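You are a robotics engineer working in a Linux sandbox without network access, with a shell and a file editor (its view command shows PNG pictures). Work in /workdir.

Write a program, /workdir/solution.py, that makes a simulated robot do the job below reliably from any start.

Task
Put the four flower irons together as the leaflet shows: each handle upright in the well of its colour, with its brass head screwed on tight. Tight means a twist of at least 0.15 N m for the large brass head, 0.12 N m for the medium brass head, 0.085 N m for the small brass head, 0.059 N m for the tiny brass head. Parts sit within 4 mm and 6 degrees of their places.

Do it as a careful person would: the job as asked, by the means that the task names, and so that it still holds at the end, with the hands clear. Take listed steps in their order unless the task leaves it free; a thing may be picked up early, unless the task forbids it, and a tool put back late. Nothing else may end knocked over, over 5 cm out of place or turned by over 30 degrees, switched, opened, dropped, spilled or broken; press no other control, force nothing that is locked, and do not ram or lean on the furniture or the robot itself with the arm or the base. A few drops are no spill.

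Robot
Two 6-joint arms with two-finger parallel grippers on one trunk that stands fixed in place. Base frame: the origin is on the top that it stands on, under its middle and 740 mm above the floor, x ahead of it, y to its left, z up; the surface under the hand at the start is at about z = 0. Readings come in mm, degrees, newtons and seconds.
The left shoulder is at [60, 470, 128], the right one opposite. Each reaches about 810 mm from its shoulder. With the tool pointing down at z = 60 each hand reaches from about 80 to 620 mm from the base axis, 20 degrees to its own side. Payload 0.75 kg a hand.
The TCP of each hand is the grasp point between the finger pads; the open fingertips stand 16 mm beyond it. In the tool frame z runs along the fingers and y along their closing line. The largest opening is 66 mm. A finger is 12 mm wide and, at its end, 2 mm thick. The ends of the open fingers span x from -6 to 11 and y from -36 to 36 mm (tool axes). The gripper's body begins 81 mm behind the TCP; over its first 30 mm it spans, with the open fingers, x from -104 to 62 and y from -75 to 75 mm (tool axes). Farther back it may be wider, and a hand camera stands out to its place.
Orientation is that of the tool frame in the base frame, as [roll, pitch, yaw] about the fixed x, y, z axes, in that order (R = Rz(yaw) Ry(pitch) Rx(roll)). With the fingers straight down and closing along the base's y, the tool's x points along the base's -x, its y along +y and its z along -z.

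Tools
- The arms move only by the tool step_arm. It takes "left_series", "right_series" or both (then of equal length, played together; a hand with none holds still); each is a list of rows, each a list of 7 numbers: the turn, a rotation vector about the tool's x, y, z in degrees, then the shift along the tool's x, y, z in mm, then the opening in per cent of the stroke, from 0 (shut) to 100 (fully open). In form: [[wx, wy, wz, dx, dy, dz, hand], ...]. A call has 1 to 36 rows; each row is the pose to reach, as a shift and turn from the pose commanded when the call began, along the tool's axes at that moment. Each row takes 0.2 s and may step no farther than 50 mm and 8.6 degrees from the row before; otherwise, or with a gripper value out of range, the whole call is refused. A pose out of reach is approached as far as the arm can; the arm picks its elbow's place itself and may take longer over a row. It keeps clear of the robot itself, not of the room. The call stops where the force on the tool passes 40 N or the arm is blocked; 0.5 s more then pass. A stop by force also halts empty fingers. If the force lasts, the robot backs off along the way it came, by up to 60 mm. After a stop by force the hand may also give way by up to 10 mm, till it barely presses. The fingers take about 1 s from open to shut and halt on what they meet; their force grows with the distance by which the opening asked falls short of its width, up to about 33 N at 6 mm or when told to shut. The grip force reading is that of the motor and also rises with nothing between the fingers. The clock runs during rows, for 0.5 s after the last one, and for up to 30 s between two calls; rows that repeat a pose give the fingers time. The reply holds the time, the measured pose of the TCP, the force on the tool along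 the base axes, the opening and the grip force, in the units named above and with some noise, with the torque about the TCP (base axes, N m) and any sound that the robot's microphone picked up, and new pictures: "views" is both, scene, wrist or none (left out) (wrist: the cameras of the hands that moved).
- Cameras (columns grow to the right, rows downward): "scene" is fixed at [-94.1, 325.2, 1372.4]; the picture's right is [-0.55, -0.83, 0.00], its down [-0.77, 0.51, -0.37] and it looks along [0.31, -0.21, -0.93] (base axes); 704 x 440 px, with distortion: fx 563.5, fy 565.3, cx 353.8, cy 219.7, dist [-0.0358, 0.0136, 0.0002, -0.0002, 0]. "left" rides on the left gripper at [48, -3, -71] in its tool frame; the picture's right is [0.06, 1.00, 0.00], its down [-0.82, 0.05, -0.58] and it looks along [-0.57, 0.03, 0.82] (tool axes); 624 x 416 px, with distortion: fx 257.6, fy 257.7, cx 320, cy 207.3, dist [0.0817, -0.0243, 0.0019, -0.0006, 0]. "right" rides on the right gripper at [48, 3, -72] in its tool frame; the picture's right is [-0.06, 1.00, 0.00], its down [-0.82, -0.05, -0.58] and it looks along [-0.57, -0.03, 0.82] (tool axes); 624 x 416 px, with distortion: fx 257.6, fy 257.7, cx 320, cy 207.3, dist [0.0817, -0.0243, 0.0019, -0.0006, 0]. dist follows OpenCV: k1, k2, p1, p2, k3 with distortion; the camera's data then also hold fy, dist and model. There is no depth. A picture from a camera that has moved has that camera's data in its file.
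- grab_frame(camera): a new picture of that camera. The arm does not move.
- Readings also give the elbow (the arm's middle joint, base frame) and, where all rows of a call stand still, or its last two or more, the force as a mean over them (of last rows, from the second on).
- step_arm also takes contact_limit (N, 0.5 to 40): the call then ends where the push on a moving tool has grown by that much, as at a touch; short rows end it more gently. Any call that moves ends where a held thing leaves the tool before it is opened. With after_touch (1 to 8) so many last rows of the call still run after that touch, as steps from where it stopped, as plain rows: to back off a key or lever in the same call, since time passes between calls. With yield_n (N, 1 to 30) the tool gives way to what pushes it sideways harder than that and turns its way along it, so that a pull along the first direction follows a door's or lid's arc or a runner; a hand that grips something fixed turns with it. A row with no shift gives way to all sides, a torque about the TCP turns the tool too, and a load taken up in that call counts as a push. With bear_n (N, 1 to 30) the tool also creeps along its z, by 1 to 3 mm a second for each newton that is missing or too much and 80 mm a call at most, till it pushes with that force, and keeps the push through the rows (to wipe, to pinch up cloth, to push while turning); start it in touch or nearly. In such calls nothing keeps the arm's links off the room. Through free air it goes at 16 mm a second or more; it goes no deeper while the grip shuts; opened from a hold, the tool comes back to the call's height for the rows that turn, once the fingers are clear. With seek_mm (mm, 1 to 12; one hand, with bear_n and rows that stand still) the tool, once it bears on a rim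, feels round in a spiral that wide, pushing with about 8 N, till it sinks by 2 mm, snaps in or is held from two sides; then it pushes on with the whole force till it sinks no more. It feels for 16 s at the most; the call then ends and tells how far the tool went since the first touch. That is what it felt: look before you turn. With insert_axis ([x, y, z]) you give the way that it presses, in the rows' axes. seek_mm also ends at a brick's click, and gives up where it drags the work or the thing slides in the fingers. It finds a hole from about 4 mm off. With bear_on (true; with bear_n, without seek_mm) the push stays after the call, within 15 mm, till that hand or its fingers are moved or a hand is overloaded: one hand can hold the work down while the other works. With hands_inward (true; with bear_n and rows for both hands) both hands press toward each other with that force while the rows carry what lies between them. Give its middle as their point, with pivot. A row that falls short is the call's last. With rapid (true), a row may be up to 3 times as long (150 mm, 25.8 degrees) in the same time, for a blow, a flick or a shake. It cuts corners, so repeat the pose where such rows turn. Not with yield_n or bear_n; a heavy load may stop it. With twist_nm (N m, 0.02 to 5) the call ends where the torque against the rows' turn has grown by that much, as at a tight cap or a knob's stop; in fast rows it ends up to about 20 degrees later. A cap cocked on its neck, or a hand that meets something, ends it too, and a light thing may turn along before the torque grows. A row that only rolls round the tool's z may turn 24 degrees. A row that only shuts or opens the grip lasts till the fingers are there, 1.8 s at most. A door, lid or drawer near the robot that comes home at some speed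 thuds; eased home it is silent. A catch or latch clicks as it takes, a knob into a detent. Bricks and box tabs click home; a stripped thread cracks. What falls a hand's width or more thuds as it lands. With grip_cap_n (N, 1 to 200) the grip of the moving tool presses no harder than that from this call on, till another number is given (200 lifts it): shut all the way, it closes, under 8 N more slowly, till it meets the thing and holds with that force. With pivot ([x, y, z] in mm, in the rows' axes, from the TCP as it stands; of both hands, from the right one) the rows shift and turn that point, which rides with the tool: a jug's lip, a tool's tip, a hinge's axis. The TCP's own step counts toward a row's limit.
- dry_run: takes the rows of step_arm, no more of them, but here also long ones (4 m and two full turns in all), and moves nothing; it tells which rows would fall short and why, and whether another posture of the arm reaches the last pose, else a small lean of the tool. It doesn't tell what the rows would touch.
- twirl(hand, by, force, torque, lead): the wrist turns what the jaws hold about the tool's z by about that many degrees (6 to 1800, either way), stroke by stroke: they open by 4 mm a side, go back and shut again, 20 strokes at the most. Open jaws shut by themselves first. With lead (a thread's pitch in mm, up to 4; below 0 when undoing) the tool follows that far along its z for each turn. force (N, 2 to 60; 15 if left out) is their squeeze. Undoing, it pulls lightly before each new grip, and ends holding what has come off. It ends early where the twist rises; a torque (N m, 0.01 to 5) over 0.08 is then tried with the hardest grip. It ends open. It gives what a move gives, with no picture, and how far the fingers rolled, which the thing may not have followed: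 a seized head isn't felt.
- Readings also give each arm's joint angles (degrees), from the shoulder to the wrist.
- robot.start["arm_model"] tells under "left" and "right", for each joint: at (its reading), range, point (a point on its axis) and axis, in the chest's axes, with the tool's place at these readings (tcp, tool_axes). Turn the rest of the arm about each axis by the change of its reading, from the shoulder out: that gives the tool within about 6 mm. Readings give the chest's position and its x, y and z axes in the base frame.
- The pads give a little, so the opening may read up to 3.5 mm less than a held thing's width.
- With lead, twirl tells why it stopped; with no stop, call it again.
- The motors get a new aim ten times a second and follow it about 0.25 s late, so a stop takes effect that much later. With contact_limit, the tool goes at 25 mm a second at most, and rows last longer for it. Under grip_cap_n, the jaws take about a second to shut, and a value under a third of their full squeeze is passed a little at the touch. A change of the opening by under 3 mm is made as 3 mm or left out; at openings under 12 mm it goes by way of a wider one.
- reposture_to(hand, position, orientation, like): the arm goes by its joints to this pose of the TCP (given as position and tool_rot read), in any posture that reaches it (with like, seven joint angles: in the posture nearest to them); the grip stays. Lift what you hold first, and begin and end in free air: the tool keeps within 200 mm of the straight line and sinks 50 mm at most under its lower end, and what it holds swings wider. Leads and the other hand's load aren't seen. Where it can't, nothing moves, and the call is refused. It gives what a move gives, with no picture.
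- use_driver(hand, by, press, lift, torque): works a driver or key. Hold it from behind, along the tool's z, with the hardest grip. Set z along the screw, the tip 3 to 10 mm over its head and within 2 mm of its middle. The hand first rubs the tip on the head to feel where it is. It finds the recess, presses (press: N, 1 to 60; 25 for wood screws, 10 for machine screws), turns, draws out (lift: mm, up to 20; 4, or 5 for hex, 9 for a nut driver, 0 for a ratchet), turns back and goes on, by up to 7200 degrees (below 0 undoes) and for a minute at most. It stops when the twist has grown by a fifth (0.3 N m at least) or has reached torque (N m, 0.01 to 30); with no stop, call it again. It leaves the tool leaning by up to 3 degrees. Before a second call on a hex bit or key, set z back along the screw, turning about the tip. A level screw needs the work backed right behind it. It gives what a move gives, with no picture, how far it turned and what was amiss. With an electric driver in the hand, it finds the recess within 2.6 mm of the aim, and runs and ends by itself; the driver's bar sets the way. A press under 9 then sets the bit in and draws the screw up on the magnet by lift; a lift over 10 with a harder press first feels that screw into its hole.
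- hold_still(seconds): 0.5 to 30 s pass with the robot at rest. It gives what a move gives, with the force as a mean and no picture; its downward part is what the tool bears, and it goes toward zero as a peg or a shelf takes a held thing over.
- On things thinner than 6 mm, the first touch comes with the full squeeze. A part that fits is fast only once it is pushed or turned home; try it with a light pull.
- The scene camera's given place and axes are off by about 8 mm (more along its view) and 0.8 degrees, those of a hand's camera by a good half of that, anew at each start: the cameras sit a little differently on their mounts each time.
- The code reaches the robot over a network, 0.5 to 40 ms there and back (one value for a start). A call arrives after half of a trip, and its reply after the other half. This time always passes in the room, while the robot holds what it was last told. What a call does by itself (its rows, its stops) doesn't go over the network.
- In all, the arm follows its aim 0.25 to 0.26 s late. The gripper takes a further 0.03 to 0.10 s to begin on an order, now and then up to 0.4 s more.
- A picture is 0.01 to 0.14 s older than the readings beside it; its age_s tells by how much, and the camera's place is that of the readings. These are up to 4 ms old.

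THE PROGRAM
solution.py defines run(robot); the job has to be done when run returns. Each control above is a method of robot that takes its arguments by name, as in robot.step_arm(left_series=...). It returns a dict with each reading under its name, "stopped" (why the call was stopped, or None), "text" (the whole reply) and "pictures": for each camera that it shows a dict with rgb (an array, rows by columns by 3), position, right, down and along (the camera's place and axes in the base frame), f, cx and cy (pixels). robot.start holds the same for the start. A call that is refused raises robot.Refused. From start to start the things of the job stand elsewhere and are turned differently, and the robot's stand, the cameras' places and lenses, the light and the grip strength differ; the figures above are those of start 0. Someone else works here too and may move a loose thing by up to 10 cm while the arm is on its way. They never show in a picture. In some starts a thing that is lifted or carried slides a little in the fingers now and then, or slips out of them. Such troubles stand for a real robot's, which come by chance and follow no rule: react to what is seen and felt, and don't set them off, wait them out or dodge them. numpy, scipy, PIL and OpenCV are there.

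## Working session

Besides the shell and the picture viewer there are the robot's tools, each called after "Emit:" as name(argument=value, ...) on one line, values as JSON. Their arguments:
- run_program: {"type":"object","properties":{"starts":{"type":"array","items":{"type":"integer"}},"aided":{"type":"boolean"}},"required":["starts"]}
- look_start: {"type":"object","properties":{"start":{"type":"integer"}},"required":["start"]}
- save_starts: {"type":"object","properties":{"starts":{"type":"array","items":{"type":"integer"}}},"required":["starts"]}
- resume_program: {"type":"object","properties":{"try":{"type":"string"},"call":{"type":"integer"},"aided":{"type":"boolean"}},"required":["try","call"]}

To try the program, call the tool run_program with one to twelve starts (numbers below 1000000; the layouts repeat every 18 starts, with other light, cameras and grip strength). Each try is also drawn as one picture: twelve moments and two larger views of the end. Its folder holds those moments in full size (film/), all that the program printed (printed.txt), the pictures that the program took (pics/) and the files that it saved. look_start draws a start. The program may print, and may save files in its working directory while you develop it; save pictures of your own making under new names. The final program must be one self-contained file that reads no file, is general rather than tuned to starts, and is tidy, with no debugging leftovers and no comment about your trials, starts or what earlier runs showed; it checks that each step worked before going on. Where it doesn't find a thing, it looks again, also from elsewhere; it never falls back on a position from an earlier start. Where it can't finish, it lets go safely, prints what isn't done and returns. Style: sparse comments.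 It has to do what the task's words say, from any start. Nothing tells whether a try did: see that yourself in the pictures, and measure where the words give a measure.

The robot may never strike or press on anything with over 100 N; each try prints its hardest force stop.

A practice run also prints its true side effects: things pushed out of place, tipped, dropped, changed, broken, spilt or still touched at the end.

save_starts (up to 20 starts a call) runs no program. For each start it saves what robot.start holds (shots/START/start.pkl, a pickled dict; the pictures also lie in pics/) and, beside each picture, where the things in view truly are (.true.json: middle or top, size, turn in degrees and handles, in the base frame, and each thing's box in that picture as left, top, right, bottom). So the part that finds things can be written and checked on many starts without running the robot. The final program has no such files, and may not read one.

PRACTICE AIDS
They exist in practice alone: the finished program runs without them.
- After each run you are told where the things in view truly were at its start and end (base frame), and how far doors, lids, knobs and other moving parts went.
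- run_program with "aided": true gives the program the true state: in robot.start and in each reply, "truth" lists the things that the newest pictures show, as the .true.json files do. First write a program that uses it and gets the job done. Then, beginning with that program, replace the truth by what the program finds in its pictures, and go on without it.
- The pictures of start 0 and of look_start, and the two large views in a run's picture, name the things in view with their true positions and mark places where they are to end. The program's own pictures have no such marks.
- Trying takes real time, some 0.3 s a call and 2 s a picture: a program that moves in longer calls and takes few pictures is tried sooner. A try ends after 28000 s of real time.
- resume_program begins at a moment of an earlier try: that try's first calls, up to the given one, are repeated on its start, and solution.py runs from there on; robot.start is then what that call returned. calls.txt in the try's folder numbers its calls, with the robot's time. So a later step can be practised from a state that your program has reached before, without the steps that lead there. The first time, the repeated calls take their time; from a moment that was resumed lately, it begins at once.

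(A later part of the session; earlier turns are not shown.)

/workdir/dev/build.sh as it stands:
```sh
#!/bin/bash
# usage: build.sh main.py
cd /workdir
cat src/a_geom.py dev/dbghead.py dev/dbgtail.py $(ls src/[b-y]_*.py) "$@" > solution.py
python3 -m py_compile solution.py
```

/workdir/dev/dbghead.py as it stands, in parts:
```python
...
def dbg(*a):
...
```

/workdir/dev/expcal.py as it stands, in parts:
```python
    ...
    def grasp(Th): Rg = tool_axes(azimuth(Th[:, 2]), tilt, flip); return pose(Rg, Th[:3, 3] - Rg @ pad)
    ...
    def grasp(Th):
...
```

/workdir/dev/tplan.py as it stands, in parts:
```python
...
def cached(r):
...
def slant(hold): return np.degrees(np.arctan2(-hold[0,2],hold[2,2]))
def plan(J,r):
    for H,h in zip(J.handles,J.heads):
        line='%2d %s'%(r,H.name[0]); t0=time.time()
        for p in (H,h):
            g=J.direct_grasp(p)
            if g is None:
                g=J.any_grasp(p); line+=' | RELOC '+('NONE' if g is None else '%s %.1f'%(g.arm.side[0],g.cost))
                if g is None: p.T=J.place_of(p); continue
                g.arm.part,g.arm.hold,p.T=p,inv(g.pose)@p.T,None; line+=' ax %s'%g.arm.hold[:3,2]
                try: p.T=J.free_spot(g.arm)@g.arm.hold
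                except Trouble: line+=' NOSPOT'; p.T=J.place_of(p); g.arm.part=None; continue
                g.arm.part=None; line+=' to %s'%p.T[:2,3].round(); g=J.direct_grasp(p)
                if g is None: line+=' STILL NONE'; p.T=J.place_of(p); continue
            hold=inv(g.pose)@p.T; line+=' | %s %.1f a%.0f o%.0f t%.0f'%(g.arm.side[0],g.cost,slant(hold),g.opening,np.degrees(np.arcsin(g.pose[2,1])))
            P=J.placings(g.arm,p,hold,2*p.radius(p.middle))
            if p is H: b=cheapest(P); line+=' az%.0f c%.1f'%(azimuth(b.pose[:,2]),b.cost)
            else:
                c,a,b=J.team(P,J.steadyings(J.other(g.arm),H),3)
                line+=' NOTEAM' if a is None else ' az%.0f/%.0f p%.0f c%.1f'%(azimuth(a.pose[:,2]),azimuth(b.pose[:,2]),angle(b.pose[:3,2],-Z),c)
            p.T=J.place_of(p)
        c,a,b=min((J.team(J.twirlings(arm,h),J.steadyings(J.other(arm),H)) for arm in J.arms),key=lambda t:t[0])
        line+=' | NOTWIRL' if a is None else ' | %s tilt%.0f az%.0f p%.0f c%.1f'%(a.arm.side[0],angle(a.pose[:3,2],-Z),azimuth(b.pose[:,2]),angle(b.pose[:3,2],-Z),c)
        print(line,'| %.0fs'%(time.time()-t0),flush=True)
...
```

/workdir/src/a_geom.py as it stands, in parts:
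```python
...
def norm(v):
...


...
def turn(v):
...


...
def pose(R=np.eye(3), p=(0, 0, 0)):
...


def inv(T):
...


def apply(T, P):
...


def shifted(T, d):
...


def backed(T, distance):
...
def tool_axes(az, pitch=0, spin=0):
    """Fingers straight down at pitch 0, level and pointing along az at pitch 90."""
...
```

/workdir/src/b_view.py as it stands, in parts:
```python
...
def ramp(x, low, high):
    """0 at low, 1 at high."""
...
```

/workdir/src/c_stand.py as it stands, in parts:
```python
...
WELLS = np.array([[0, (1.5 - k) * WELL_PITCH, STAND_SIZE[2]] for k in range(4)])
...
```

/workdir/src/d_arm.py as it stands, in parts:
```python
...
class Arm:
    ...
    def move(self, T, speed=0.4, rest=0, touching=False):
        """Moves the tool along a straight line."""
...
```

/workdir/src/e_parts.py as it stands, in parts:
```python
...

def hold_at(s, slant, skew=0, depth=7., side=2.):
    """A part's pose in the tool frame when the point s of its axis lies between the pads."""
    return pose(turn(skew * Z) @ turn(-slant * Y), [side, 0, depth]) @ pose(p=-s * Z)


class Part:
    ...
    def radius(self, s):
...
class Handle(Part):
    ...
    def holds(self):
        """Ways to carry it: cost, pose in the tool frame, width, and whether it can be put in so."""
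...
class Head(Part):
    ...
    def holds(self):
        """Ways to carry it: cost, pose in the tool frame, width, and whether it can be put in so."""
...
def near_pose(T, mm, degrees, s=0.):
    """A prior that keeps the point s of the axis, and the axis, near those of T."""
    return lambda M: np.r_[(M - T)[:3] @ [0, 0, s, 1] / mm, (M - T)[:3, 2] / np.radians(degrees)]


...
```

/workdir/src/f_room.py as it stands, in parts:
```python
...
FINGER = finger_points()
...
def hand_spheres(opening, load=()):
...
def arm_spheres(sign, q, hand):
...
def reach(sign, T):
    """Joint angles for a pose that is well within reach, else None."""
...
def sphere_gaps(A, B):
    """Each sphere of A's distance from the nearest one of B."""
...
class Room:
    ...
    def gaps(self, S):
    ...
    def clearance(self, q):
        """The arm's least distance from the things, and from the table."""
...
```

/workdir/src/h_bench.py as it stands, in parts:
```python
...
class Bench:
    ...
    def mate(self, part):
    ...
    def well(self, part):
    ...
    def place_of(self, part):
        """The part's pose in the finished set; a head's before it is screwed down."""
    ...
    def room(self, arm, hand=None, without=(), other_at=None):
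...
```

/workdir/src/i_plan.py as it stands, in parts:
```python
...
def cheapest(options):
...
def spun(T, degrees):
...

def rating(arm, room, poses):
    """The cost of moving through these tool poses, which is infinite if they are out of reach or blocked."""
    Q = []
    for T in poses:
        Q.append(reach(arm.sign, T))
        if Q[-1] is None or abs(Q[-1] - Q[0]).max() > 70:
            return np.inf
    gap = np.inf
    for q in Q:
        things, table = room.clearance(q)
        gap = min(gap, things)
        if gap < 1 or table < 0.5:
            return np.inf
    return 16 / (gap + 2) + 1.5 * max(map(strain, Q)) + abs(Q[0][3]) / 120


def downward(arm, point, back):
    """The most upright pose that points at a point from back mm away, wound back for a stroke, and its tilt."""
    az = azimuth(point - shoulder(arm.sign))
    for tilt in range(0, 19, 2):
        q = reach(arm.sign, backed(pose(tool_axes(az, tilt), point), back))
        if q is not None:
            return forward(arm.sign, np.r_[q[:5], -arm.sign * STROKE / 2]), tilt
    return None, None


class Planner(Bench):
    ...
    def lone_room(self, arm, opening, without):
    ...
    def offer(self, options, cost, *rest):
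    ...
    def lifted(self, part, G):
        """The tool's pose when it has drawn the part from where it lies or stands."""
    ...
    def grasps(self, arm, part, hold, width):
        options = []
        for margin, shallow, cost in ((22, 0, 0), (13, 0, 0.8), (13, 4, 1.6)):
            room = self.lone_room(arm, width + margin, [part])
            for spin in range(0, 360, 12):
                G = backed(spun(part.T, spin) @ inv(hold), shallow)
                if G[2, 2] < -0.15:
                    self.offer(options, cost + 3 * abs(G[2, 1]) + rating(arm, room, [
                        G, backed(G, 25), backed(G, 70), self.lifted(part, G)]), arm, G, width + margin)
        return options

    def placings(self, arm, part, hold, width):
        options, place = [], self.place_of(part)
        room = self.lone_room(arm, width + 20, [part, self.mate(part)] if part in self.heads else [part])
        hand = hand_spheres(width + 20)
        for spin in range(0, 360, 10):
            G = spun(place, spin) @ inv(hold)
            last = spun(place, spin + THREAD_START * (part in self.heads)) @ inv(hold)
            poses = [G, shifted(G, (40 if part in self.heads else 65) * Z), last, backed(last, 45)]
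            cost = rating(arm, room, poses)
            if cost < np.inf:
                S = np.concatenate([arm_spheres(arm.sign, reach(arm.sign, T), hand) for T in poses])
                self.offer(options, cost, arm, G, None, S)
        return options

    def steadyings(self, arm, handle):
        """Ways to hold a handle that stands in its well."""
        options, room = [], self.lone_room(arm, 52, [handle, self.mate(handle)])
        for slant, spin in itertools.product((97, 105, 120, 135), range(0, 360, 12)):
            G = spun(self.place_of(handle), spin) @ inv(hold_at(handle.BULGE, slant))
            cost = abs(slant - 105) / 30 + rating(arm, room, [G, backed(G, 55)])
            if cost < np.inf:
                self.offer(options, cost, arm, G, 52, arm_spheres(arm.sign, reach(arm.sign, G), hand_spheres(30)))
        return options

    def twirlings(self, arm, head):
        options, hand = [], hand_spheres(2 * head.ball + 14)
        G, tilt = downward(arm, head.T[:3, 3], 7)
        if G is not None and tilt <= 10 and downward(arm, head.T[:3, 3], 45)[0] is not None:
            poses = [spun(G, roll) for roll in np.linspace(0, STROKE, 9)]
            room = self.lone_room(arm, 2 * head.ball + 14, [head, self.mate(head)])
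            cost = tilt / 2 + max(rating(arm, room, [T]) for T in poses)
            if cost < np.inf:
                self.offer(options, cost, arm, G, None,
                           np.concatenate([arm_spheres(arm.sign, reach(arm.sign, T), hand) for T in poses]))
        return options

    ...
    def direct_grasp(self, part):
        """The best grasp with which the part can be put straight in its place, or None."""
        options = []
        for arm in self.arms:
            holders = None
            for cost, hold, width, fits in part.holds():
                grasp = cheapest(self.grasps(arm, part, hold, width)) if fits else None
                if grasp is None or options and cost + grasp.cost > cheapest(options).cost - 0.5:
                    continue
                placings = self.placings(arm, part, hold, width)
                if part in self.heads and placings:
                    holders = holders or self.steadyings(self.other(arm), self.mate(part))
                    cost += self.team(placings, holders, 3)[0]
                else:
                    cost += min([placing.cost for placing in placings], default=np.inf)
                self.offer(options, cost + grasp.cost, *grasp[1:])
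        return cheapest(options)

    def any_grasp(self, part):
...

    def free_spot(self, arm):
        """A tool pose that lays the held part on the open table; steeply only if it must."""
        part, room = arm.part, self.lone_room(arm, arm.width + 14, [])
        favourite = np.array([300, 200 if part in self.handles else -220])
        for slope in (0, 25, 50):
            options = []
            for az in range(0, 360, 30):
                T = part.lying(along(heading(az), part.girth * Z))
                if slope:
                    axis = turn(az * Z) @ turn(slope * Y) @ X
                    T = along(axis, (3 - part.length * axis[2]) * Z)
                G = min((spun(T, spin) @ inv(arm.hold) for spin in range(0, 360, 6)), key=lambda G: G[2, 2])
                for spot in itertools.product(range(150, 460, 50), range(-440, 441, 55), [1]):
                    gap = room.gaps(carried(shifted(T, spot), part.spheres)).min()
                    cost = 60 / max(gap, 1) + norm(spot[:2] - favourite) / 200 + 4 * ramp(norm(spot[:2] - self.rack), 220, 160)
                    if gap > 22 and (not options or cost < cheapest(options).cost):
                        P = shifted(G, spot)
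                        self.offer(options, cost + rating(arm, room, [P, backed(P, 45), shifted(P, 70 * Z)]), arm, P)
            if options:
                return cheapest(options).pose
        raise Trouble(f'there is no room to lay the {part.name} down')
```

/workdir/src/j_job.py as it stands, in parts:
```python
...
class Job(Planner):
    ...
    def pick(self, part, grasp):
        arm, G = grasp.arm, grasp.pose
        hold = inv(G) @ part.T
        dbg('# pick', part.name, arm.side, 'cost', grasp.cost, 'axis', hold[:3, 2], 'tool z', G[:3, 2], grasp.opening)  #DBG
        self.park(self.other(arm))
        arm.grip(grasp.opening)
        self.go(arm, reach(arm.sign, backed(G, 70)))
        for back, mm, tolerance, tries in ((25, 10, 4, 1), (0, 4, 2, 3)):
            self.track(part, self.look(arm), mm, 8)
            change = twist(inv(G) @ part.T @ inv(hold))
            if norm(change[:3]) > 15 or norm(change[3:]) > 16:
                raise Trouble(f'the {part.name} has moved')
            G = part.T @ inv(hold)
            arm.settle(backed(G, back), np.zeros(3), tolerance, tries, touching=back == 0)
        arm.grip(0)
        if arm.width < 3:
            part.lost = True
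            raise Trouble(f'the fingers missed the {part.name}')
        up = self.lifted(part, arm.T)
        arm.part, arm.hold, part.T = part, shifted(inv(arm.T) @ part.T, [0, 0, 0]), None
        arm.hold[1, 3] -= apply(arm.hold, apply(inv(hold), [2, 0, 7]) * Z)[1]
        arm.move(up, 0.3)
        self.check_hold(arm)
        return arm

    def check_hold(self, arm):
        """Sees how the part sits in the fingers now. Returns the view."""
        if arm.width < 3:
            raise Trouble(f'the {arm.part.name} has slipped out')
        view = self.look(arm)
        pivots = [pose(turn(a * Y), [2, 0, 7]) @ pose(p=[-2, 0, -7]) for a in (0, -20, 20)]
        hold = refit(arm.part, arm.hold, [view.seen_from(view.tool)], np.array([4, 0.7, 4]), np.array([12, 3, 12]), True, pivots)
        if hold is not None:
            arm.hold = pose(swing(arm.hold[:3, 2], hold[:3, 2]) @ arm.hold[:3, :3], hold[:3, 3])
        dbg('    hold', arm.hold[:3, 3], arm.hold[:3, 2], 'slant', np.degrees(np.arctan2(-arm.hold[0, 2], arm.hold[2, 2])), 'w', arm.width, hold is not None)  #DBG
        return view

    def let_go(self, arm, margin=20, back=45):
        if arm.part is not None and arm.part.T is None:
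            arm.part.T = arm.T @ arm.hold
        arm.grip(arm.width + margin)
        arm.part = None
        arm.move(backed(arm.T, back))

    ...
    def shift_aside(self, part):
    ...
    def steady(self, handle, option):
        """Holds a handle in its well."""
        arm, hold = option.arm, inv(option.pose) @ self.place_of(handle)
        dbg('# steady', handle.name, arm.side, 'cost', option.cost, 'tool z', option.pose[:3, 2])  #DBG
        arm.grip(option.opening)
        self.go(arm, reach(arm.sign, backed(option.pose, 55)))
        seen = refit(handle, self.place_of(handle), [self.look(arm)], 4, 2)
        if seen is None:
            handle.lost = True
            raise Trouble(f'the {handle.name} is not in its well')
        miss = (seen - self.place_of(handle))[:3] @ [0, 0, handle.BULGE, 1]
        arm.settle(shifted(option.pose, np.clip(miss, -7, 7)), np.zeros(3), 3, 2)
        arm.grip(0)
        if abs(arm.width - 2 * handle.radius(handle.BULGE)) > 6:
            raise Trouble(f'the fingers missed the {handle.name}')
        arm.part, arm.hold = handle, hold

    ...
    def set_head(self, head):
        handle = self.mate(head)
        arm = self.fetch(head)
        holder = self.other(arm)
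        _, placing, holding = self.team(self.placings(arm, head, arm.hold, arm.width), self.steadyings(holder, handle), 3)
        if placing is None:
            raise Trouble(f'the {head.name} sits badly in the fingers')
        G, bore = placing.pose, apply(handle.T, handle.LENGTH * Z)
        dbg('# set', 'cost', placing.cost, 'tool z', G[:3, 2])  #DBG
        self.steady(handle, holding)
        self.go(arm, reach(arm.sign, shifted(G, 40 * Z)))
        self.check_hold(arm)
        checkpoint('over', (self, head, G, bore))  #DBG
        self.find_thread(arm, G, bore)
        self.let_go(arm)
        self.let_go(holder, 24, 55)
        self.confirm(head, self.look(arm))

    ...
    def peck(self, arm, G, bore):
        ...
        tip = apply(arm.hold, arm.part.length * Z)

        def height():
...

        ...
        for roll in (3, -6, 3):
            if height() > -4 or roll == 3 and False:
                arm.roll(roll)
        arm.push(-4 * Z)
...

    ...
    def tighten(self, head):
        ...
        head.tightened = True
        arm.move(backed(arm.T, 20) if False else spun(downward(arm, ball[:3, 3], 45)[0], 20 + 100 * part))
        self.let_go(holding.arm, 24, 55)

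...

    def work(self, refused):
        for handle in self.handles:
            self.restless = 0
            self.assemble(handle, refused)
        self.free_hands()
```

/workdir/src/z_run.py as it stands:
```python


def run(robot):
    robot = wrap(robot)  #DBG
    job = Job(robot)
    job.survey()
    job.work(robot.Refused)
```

```bash
cd /workdir; python3 - <<'EOF'
s=open('src/i_plan.py').read()
s=s.replace('''        for slant, spin in itertools.product((97, 105, 120, 135), range(0, 360, 12)):
            G = spun(self.place_of(handle), spin) @ inv(hold_at(handle.BULGE, slant))
            cost = abs(slant - 105) / 30 + rating(arm, room, [G, backed(G, 55)])
''','''        for s, slant, spin in itertools.product((handle.BULGE, handle.WAIST), (97, 105, 112, 120, 135, -120, -135),
                                                range(0, 360, 10)):
            G = spun(self.place_of(handle), spin) @ inv(hold_at(s, slant))
            cost = abs(abs(slant) - 105) / 30 + 3 * (slant < 0) + 2 * (s == handle.WAIST) + rating(arm, room, [G, backed(G, 55)])
''')
s=s.replace('''                self.offer(options, cost + grasp.cost, *grasp[1:])
        return cheapest(options)
''','''                self.offer(options, cost + grasp.cost, grasp.arm, grasp)
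        return cheapest(options).pose if options else None
''')
s=s.replace('''    def free_spot(''','''    def boxed_in(self, part):
        """Whether the part will be much harder to take when its turn comes than it is now."""
        order = [p for handle in self.handles for p in (handle, self.mate(handle))]
        earlier = order[:order.index(part)]
        poses = [p.T for p in earlier]
        for p in earlier:
            p.T = self.place_of(p)
        later = self.direct_grasp(part)
        for p, T in zip(earlier, poses):
            p.T = T
        if later is not None and later.cost < 3.5:
            return False
        now = self.any_grasp(part)
        dbg('# boxed in?', part.name, later and later.cost, now and now.cost)  #DBG
        return now is not None and (later is None or later.cost > now.cost + 1)

    def free_spot(''')
s=s.replace('''                    cost = 60 / max(gap, 1) + norm(spot[:2] - favourite) / 200 + 4 * ramp(norm(spot[:2] - self.rack), 220, 160)
''','''                    middle = apply(shifted(T, spot), part.length / 3 * Z)[:2]
                    cost = (60 / max(gap, 1) + norm(middle - favourite) / 200 + 4 * ramp(norm(middle - self.rack), 220, 160)
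                            + 3 * ramp(norm(middle - wells).min(), 170, 70) + 2 * ramp(norm(middle), 260, 150))
''')
s=s.replace('''        favourite = np.array([300, 200 if part in self.handles else -220])
''','''        favourite, wells = np.array([320, 200 if part in self.handles else -250]), apply(self.stand, WELLS)[:, :2]
''')
open('src/i_plan.py','w').write(s)
s=open('src/j_job.py').read()
s=s.replace("[0, 0, handle.BULGE, 1]\n","[0, 0, s, 1]\n")
s=s.replace("        arm, hold = option.arm, inv(option.pose) @ self.place_of(handle)\n","        arm, hold = option.arm, inv(option.pose) @ self.place_of(handle)\n        s = apply(inv(hold), PAD)[2]\n")
s=s.replace("handle.radius(handle.BULGE)) > 6","handle.radius(s)) > 6")
s=s.replace("part, shifted(inv(arm.T) @ part.T, [0, 0, 0]), None","part, inv(arm.T) @ part.T, None")
s=s.replace("apply(inv(hold), [2, 0, 7]) * Z","apply(inv(hold), PAD) * Z")
s=s.replace("[pose(turn(a * Y), [2, 0, 7]) @ pose(p=[-2, 0, -7]) for a","[pose(turn(a * Y), PAD) @ pose(p=-PAD) for a")
s=s.replace("            if height() > -4 or roll == 3 and False:\n","            if height() > -4:\n")
s=s.replace("backed(arm.T, 20) if False else ","")
s=s.replace('''    def work(self, refused):
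''','''    def work(self, refused):
        for head in self.heads:
            if not head.lost and self.boxed_in(head):
                self.shift_aside(head)
''')
open('src/j_job.py','w').write(s)
s=open('src/e_parts.py').read()
s=s.replace('''def hold_at(s, slant, skew=0, depth=7., side=2.):''','''PAD = np.array([2., 0, 7])  # the middle of the pads, in the tool frame


def hold_at(s, slant, skew=0, depth=PAD[2]):''').replace("[side, 0, depth]","[PAD[0], 0, depth]")
open('src/e_parts.py','w').write(s)
s=open('dev/tplan.py').read()
s=s.replace('''def plan(J,r):
''','''def plan(J,r):
    for p in J.heads:
        if J.boxed_in(p):
            g=J.any_grasp(p); g.arm.part,g.arm.hold,p.T=p,inv(g.pose)@p.T,None; p.T=J.free_spot(g.arm)@g.arm.hold; g.arm.part=None
            print(r,'ASIDE',p.name,g.arm.side,'%.1f'%g.cost,g.arm.hold[:3,2],g.opening,'t%.0f'%np.degrees(np.arcsin(g.pose[2,1])),'to',p.T[:2,3].round())
''')
open('dev/tplan.py','w').write(s)
EOF
export OMP_NUM_THREADS=1; python3 dev/tplan.py 1 2 3 4 5 6 7 8 > /tmp/f1.txt 2>&1 & python3 dev/tplan.py 9 10 11 12 13 14 15 16 17 > /tmp/f2.txt 2>&1; wait; cat /tmp/f1.txt /tmp/f2.txt | sed 's/ a105 o43 t-\?0//; s/ t-\?0 / /g; s/ tilt0//; s/ p75//g; s/| [0-9]s//' | grep -E "ASIDE|NO|RELOC|^ ?7 |Error|line| t-?[1-9][0-9]"
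```

```text
1 ASIDE large head right 4.8 [-0.98 -0.    0.17] 24.0 to [ 150. -220.]
1 ASIDE small head left 5.8 [-0.94  0.   -0.34] 21.0 to [ 200. -165.]
 2 b | l 1.3 a120 o43 az0 c1.3 | RELOC NONE | r az-20 c5.4 
3 ASIDE small head left 3.3 [-0.98  0.    0.17] 35.0 t12 to [150. 220.]
 3 b | l 1.6 a97 o43 t-12 az-32 c5.0 | l 0.3 a80 o44 az-2/100 p68 c4.0 | r az10 p60 c7.1 
 4 r | l 1.0 az-120 c1.2 | r 1.2 a80 o60 t-12 az112/10 c2.8 | l az30 c2.7 
5 ASIDE large head right 3.3 [-0.98 -0.    0.17] 33.0 t1 to [ 400. -385.]
5 ASIDE medium head right 3.3 [-1.   -0.   -0.09] 31.0 to [ 450. -220.]
6 ASIDE medium head right 2.0 [-0.94 -0.   -0.34] 50.0 to [ 350. -165.]
6 ASIDE small head left 2.6 [-0.94 -0.3   0.17] 44.0 t-1 to [150. 220.]
 7 r | l 1.0 az-10 c1.3 | r 1.6 a80 o60 t-12 az132/-140 c2.5 | l az140 c2.6 
 7 g | l 1.1 a120 o43 az30 c1.7 | r 1.3 a95 o50 t-1 az100/-20 c5.7 | l az140 c3.0 
 7 b | l 5.5 a105 o43 t-36 az-156 c4.6 | l 5.0 a80 o35 t-12 az-18/90 p68 c5.6 | l tilt10 az140 c7.9 
 7 y | l 0.5 a120 o50 az-20 c2.4 | r 0.7 a35 o38 az178/-10 p45 c13.9 | NOTWIRL 
8 ASIDE large head right 2.9 [-0.98  0.    0.17] 33.0 t1 to [ 350. -275.]
8 ASIDE medium head right 1.7 [-0.94  0.3   0.17] 50.0 to [ 450. -330.]
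9 ASIDE large head left 5.3 [-0.81 -0.56  0.17] 60.0 t-16 to [150. 220.]
 9 b | l 1.3 az30 c1.8 | r 3.1 a65 o35 t13 az118/30 c3.4 | l az30 p83 c3.2 
10 r | l 1.0 az30 c1.2 | r 2.1 a80 o60 t11 az118/20 c2.8 | l az20 c2.6 
11 ASIDE medium head right 7.9 [0.98 0.   0.17] 22.0 t12 to [ 200. -220.]
12 ASIDE small head left 0.7 [-0.98 -0.    0.17] 44.0 to [150. 220.]
13 r | l 1.0 az-140 c1.1 | l 5.8 a80 o51 t24 az-94/0 c2.7 | l az0 c2.7 
14 ASIDE large head right 6.9 [ 0.98 -0.    0.17] 24.0 t-23 to [ 400. -275.]
14 r | l 1.0 az-130 c1.2 | r 2.2 a80 o60 t-12 az138/-130 c2.5 | l az130 c2.8 
16 r | l 1.0 az-140 c1.3 | r 7.4 a65 o51 t-23 az134/-130 c2.3 | l az140 c2.7 
```

```bash
cd /workdir; export OMP_NUM_THREADS=1; cat > /tmp/t.py <<'EOF'
__name__='x'; exec(open('/workdir/dev/tplan.py').read())
print([cached(r).stand[:2,3].round().tolist() for r in range(18)])
J=cached(7); L,R=J.arms
for k in (2,3):
    for i in range(k+1): J.handles[i].T=J.place_of(J.handles[i]); J.heads[i].T=J.place_of(J.heads[i])
    H=J.handles[k]; room=J.lone_room(L,52,[H,J.heads[k]]); tw=J.twirlings(R,J.heads[k]); print('well',J.well(H),len(tw))
    for s,pitch,spin in ((98,83,180),(98,75,180),(98,60,180),(74,75,180),(74,60,180),(74,45,180),(74,60,0),(74,45,0)):
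        line='%d %d %d:'%(s,pitch,spin)
        for az in list(range(-180,-19,10))+[-15,-10,0,10,20]:
            Rr=tool_axes(az,pitch,180-spin); G=pose(Rr,apply(H.T,s*Z)-Rr@PAD); q=reach(-1,G)
            if q is None: line+='    .    '; continue
            S=arm_spheres(-1,q,room.hand); g=room.gaps(S); i=g.argmin(); n=len(room.hand)
            w='F' if i<2*len(FINGER) else 'H' if i<n else 'A'
            line+=' %3d%s/%-3d'%(g.min(),w,sphere_gaps(arm_spheres(-1,q,hand_spheres(30)),tw[0].spheres).min()) if g.min()>-25 else '    x    '
        print(line.replace('    .    ',' .').replace('    x    ',' x'))
J=cached(2); p=J.heads[2]; print(apply(inv(J.stand),p.T[:3,3]),p.T[:3,2],J.stand[:2,3])
EOF
python3 /tmp/t.py
```

```text
[[340.0, 19.0], [331.0, 22.0], [289.0, -30.0], [286.0, -30.0], [328.0, 20.0], [285.0, -29.0], [273.0, 70.0], [241.0, -31.0], [283.0, -30.0], [284.0, 69.0], [337.0, 21.0], [336.0, 22.0], [335.0, 22.0], [334.0, -32.0], [282.0, -31.0], [229.0, 72.0], [283.0, -31.0], [330.0, 21.0]]
well [241.07 -64.1   50.  ] 1
98 83 180: . . .   0F/36   -7F/37  -11H/37  -16H/36  -10H/36  x x . . -16H/37  -11H/37   -7F/36   -9H/36  x x x -24A/36  -17A/36  .
98 75 180: . .   7F/15   -1F/15   -7F/16  -11H/16  -15H/15   -6H/15  -17H/16  x -17H/15  . -15H/16  -11H/16   -7F/15   -1F/15   -8H/16  -11H/16   -8H/16   -6A/15   -4A/15  .
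98 60 180: . .   5F/-25  -1F/-25 -10F/-22  -7H/-23 -14H/-25 -15H/-25 x x . . -14H/-22  -7H/-23 -10F/-25  -1F/-25   5F/-22   9F/-23  11F/-23  15F/-25  19F/-25  22F/-22
74 75 180: . . .  -1F/27   -8F/27  -11H/27  -15H/27  -11H/27  x x x . -15H/27  -11H/27   -8F/27   -5H/27  x x x -18A/27  -11A/27  .
74 60 180: . .   0F/-12  -4F/-12  -7F/-12  -9H/-12 -14H/-12 -23H/-12 x x x . -14H/-12  -9H/-12  -7F/-12  -4F/-12   0F/-12   5F/-12   9F/-12  15F/-12  19A/-12  21F/-12
74 45 180: . .  -1H/-33 -10H/-33 -13H/-34 -20H/-33 -19H/-33 -16H/-33 x x x . -19H/-34 -20H/-33 -13H/-33 -10H/-33   0H/-34   2F/-33   4F/-33   9F/-33  15F/-33  20F/-34
74 60 0: . .   0F/20   -5F/20   -8F/20  -11H/20  -15H/20  -14H/20  x x x . -15H/20  -10H/20   -8F/20   -5F/20    0F/20    5F/20    9F/20   14A/20   16A/20   21F/20 
74 45 0: . .   2F/-4   -5F/-4   -9F/-4  -18H/-4  -21H/-4  -15H/-4  x x x . -21H/-4  -18H/-4   -9F/-4   -5F/-4    2F/-4    2F/-4    4F/-4   10F/-4   17F/-4   21F/-4 
well [ 241.05 -130.1    50.  ] 1
98 83 180: . . . .  -7F/36  -11H/35  -16H/36   -5H/36  x x . . -16H/36  -11H/35   -7F/36  -14H/36  -18A/36  -17A/36  -16A/35  . . .
98 75 180: . . . .  -7F/16  -11H/15  -15H/16  -13A/15  x x -21H/16  . -15H/16  -11H/15   -7F/16   -1F/15    3A/16    0A/16   -4A/15  . . .
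98 60 180: . . . . -10F/-21  -6H/-22 -13H/-23 x x x . . -13H/-21  -6H/-22 -10F/-23  -1F/-23   5F/-21   9F/-21  11F/-22 . . .
74 75 180: . . . .  -8F/28  -11H/28  -15H/27  -10H/28  x x x . -15H/28  -11H/28   -8F/27   -7H/28  -12A/28  -10A/28  -11A/28  . . .
74 60 180: . . . .  -7F/-11  -9H/-11 -18A/-12 x x x . . -13H/-11  -9H/-11  -7F/-12  -4F/-12   0F/-11   5F/-11   9F/-11 . . .
74 45 180: . . . . -13A/-32 -19H/-33 -21A/-31 x x x x -16H/-32 -18H/-32 -19H/-33 -13H/-31 -10H/-32   0H/-32   2F/-32   4F/-33 . . .
74 60 0: . . . .  -8F/21  -11H/20  -17A/20  x x x . . -15H/21  -10H/20   -8F/20   -5F/20    0F/21    5F/21    9F/20  . . .
74 45 0: . . . . -12A/-4  -18H/-5  -21A/-5  x x x x . -21H/-4  -17H/-5   -9F/-5   -5F/-5    2F/-4    2F/-4    4F/-5  . . .
[-52.94  48.93  10.98] [ 0.15 -0.98 -0.13] [289.09 -30.19]
```

```bash
cd /workdir; export OMP_NUM_THREADS=1; cat > /tmp/t.py <<'EOF'
__name__='x'; exec(open('/workdir/dev/tplan.py').read())
J=cached(2); p=J.heads[2]; out=[]
for arm in J.arms:
  for cost,hold,width,fits in p.holds():
    for margin,shallow in ((13,0),(13,4),(9,2),(9,4)):
        room=J.lone_room(arm,width+margin,[p])
        for spin in range(-48,49,4):
            G=backed(spun(p.T,spin+(180 if hold[0,2]>0 else 0))@inv(hold),shallow); q=reach(arm.sign,G)
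            if q is not None:
                c=room.clearance(q); S=arm_spheres(arm.sign,q,room.hand); i=room.gaps(S).argmin()
                out.append((min(c[0],c[1]+1),arm.side,hold[:3,2].round(2),width,margin,shallow,spin,c.round(1),i,apply(inv(G),S[i,:3]).round()))
out.sort(key=lambda o:-o[0])
for o in out[:14]: print(*o[1:])
EOF
python3 /tmp/t.py
```

```text
right [0.98 0.   0.17] 8.0 9 4 20 [2.3 1.7] 71 [ 17. -24. -20.]
right [0.98 0.   0.17] 8.0 9 4 24 [3.2 1.1] 51 [  8. -11.  16.]
left [-0.98  0.    0.17] 8.0 9 4 24 [3.4 1.1] 1 [-2. 10. 16.]
left [-0.98  0.    0.17] 8.0 9 4 20 [2.  1.6] 19 [-16.  24. -20.]
right [0.91 0.   0.42] 8.0 9 4 20 [3.4 0.8] 57 [ -8. -16.   0.]
right [0.98 0.   0.17] 8.0 9 4 28 [3.4 0.5] 51 [  8. -10.  16.]
left [-0.98  0.    0.17] 8.0 9 4 28 [3.6 0.5] 1 [-2. 11. 16.]
left [-1.    0.   -0.09] 8.0 9 4 24 [2.  0.5] 19 [-16.  23. -20.]
right [0.98 0.   0.17] 8.0 13 4 24 [1.4 0.3] 51 [  8. -13.  16.]
left [-0.91  0.    0.42] 8.0 9 4 20 [3.4 0.3] 11 [11. 17. -0.]
right [0.91 0.   0.42] 8.0 9 4 24 [3.5 0.3] 49 [ -2. -11.  16.]
left [0.91 0.   0.42] 8.0 9 4 24 [3.5 0.3] 49 [ -2. -10.  16.]
left [-0.98  0.    0.17] 8.0 13 4 24 [1.5 0.3] 1 [-2. 12. 16.]
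right [0.91 0.   0.42] 8.0 13 4 20 [1.5 0.2] 57 [ -8. -18.   0.]
```

```bash
cd /workdir; python3 - <<'EOF'
s=open('src/i_plan.py').read()
i=s.index('def rating('); j=s.index('def downward(')
s=s[:i]+'''def rating(arm, room, poses, least=3.):
    """The cost of moving through these tool poses; infinite if one is out of reach or has a gap under least."""
    Q = []
    for T in poses:
        Q.append(reach(arm.sign, T))
        if Q[-1] is None or abs(Q[-1] - Q[0]).max() > 70:
            return np.inf
    gaps = np.full(2, np.inf)
    for q in Q:
        gaps = np.minimum(gaps, room.clearance(q))
        if gaps.min() < least:
            return np.inf
    return 24 / (gaps[0] + 5) + 4 * ramp(gaps[1], 2, -2) + 1.5 * max(map(strain, Q)) + abs(Q[0][3]) / 120


'''+s[j:]
s=s.replace("G, backed(G, 25), backed(G, 70), self.lifted(part, G)]), arm, G, width + margin)","G, backed(G, 25), backed(G, 70), self.lifted(part, G)], -1.5), arm, G, width + margin)")
s=s.replace('''            for spin in range(0, 360, 12):
                G = backed(''','''            for spin in range(0, 360, 8):
                G = backed(''')
s=s.replace("rating(arm, room, [P, backed(P, 45), shifted(P, 70 * Z)])","rating(arm, room, [P, backed(P, 45), shifted(P, 70 * Z)], -1.5)")
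i=s.index('        options, room = [], self.lone_room(arm, 52'); j=s.index('    def twirlings(')
s=s[:i]+'''        options = []
        for s, extra in ((handle.BULGE, 0), (handle.WAIST, 2)):
            width = 2 * handle.radius(s)
            room = self.lone_room(arm, width + 20, [handle, self.mate(handle)])
            for slant, spin in itertools.product((97, 105, 112, 120, 135, -120, -135), range(0, 360, 10)):
                G = spun(self.place_of(handle), spin) @ inv(hold_at(s, slant))
                cost = extra + abs(abs(slant) - 105) / 30 + 3 * (slant < 0) + rating(arm, room, [G, backed(G, 38)])
                if cost < np.inf:
                    S = arm_spheres(arm.sign, reach(arm.sign, G), hand_spheres(width))
                    self.offer(options, cost, arm, G, width + 20, S)
        return options

'''+s[j:]
s=s.replace("last, backed(last, 45)]","last, backed(last, 38)]").replace("later.cost < 3.5","later.cost < 4")
open('src/i_plan.py','w').write(s)
s=open('src/j_job.py').read()
s=s.replace("backed(option.pose, 55)","backed(option.pose, 38)").replace("def let_go(self, arm, margin=20, back=45):","def let_go(self, arm, margin=20):").replace("arm.move(backed(arm.T, back))","arm.move(backed(arm.T, 38))")
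s=s.replace("self.let_go(holder, 24, 55)","self.let_go(holder)").replace("self.let_go(holding.arm, 24, 55)","self.let_go(holding.arm)")
open('src/j_job.py','w').write(s)
EOF
export OMP_NUM_THREADS=1; python3 dev/tplan.py 1 2 3 4 5 6 7 8 > /tmp/f1.txt 2>&1 & python3 dev/tplan.py 9 10 11 12 13 14 15 16 17 > /tmp/f2.txt 2>&1; wait; cat /tmp/f1.txt /tmp/f2.txt | sed 's/ a105 o43 t-\?0//; s/ t-\?0 / /g; s/ tilt0//; s/ p75//g; s/| [0-9]s//' | grep -E "ASIDE|NO|RELOC|^ ?7 |Error|line| t-?[1-9][0-9]"; dev/build.sh src/z_run.py
```

```text
1 ASIDE large head right 5.0 [-0.98 -0.    0.17] 24.0 to [ 150. -220.]
1 ASIDE small head left 6.0 [-0.94  0.   -0.34] 21.0 to [ 200. -165.]
2 ASIDE small head right 10.2 [0.98 0.   0.17] 21.0 t-20 to [ 450. -440.]
3 ASIDE small head left 3.6 [-0.98  0.    0.17] 35.0 t8 to [150. 220.]
  File "/workdir/dev/tplan.py", line 50, in <module>
  File "/workdir/dev/tplan.py", line 41, in plan
    if p is H: b=cheapest(P); line+=' az%.0f c%.1f'%(azimuth(b.pose[:,2]),b.cost)
AttributeError: 'NoneType' object has no attribute 'pose'
9 ASIDE large head left 5.9 [-0.81 -0.56  0.17] 51.0 t-16 to [150. 220.]
10 r | l 1.2 az30 c1.5 | r 2.2 a80 o60 t15 az114/10 c3.1 | l az20 c2.8 
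11 ASIDE medium head right 7.5 [0.98 0.   0.17] 22.0 t12 to [ 200. -220.]
13 r | l 1.2 az-140 c1.3 | l 5.8 a80 o51 t24 az-94/0 c2.9 | l az20 c2.8 
14 ASIDE large head right 6.9 [ 0.98 -0.    0.17] 24.0 t-19 to [ 350. -275.]
16 r | l 1.2 az-140 c1.4 | r 6.8 a80 o51 t-23 az134/-130 c2.7 | l az140 c3.0 
```

Emit:
run_program(starts=[0], aided=true)

```text
start 0: the program ran to its end; ended at 1402 s after 1041 calls; force stops 1, the hardest at 45 N; side effects: none; picture: runs/026_start0/film.png
truly, at the start (base frame, mm): red iron handle middle [411.0, 320.0, 22.0], turned -64.0 degrees; green iron handle middle [359.0, 428.0, 22.0], turned -64.0 degrees; blue iron handle middle [437.0, 266.0, 22.0], turned -64.0 degrees; yellow iron handle middle [385.0, 374.0, 22.0], turned -64.0 degrees; large brass head middle [412.0, -74.0, 13.0], turned 155.0 degrees; medium brass head middle [416.0, -367.0, 10.0], turned 67.0 degrees; small brass head middle [407.0, -187.0, 8.0], turned -17.0 degrees; tiny brass head middle [237.0, -330.0, 45.0], turned -100.0 degrees; drilled block middle [242.0, -300.0, 21.0], turned -100.0 degrees; leaflet middle [627.0, 37.0, 133.0], turned -89.0 degrees; handle rest middle [398.0, 347.0, 7.0], turned -64.0 degrees
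truly, at the end (base frame, mm): red iron handle middle [330.0, 122.0, 77.0], turned 45.0 degrees; green iron handle middle [333.0, 53.0, 76.0], turned -45.0 degrees; blue iron handle middle [333.0, -13.0, 76.0], turned -67.0 degrees; yellow iron handle middle [334.0, -79.0, 76.0], turned -80.0 degrees; large brass head middle [323.0, 129.0, 182.0], turned -167.0 degrees; medium brass head middle [333.0, 54.0, 177.0], turned -60.0 degrees; small brass head middle [333.0, -14.0, 174.0], turned -77.0 degrees; tiny brass head middle [334.0, -79.0, 171.0], turned -134.0 degrees; drilled block middle [242.0, -300.0, 21.0], turned -100.0 degrees; handle rest middle [398.0, 347.0, 7.0], turned -64.0 degrees
Trouble: the left arm stopped: stopped in row 5 (left hand): the held thing left the tool; the commanded pose is now the measured one
Trouble: the left arm stopped: stopped in row 3 (left hand): the held thing left the tool; the commanded pose is now the measured one
Trouble: the left arm stopped: stopped in row 4 (left hand): the held thing left the tool; the commanded pose is now the measured one
Trouble: the left arm stopped: stopped in row 3 (left hand): the held thing left the tool; the commanded pose is now the measured one
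Trouble: the left arm stopped: stopped in row 5 (left hand): the held thing left the tool; the commanded pose is now the measured one
Trouble: the left arm stopped: stopped in row 3 (left hand): the held thing left the tool; the commanded pose is now the measured one
Trouble: the right arm stopped: it fell short
Trouble: the left arm stopped: stopped in row 4 (left hand): the held thing left the tool; the commanded pose is now the measured one
Trouble: the right arm stopped: stopped in row 6 (right hand): the force on the tool passed its limit at 45 N (the readings are from after the stop); the commanded pose is now the measured one
```

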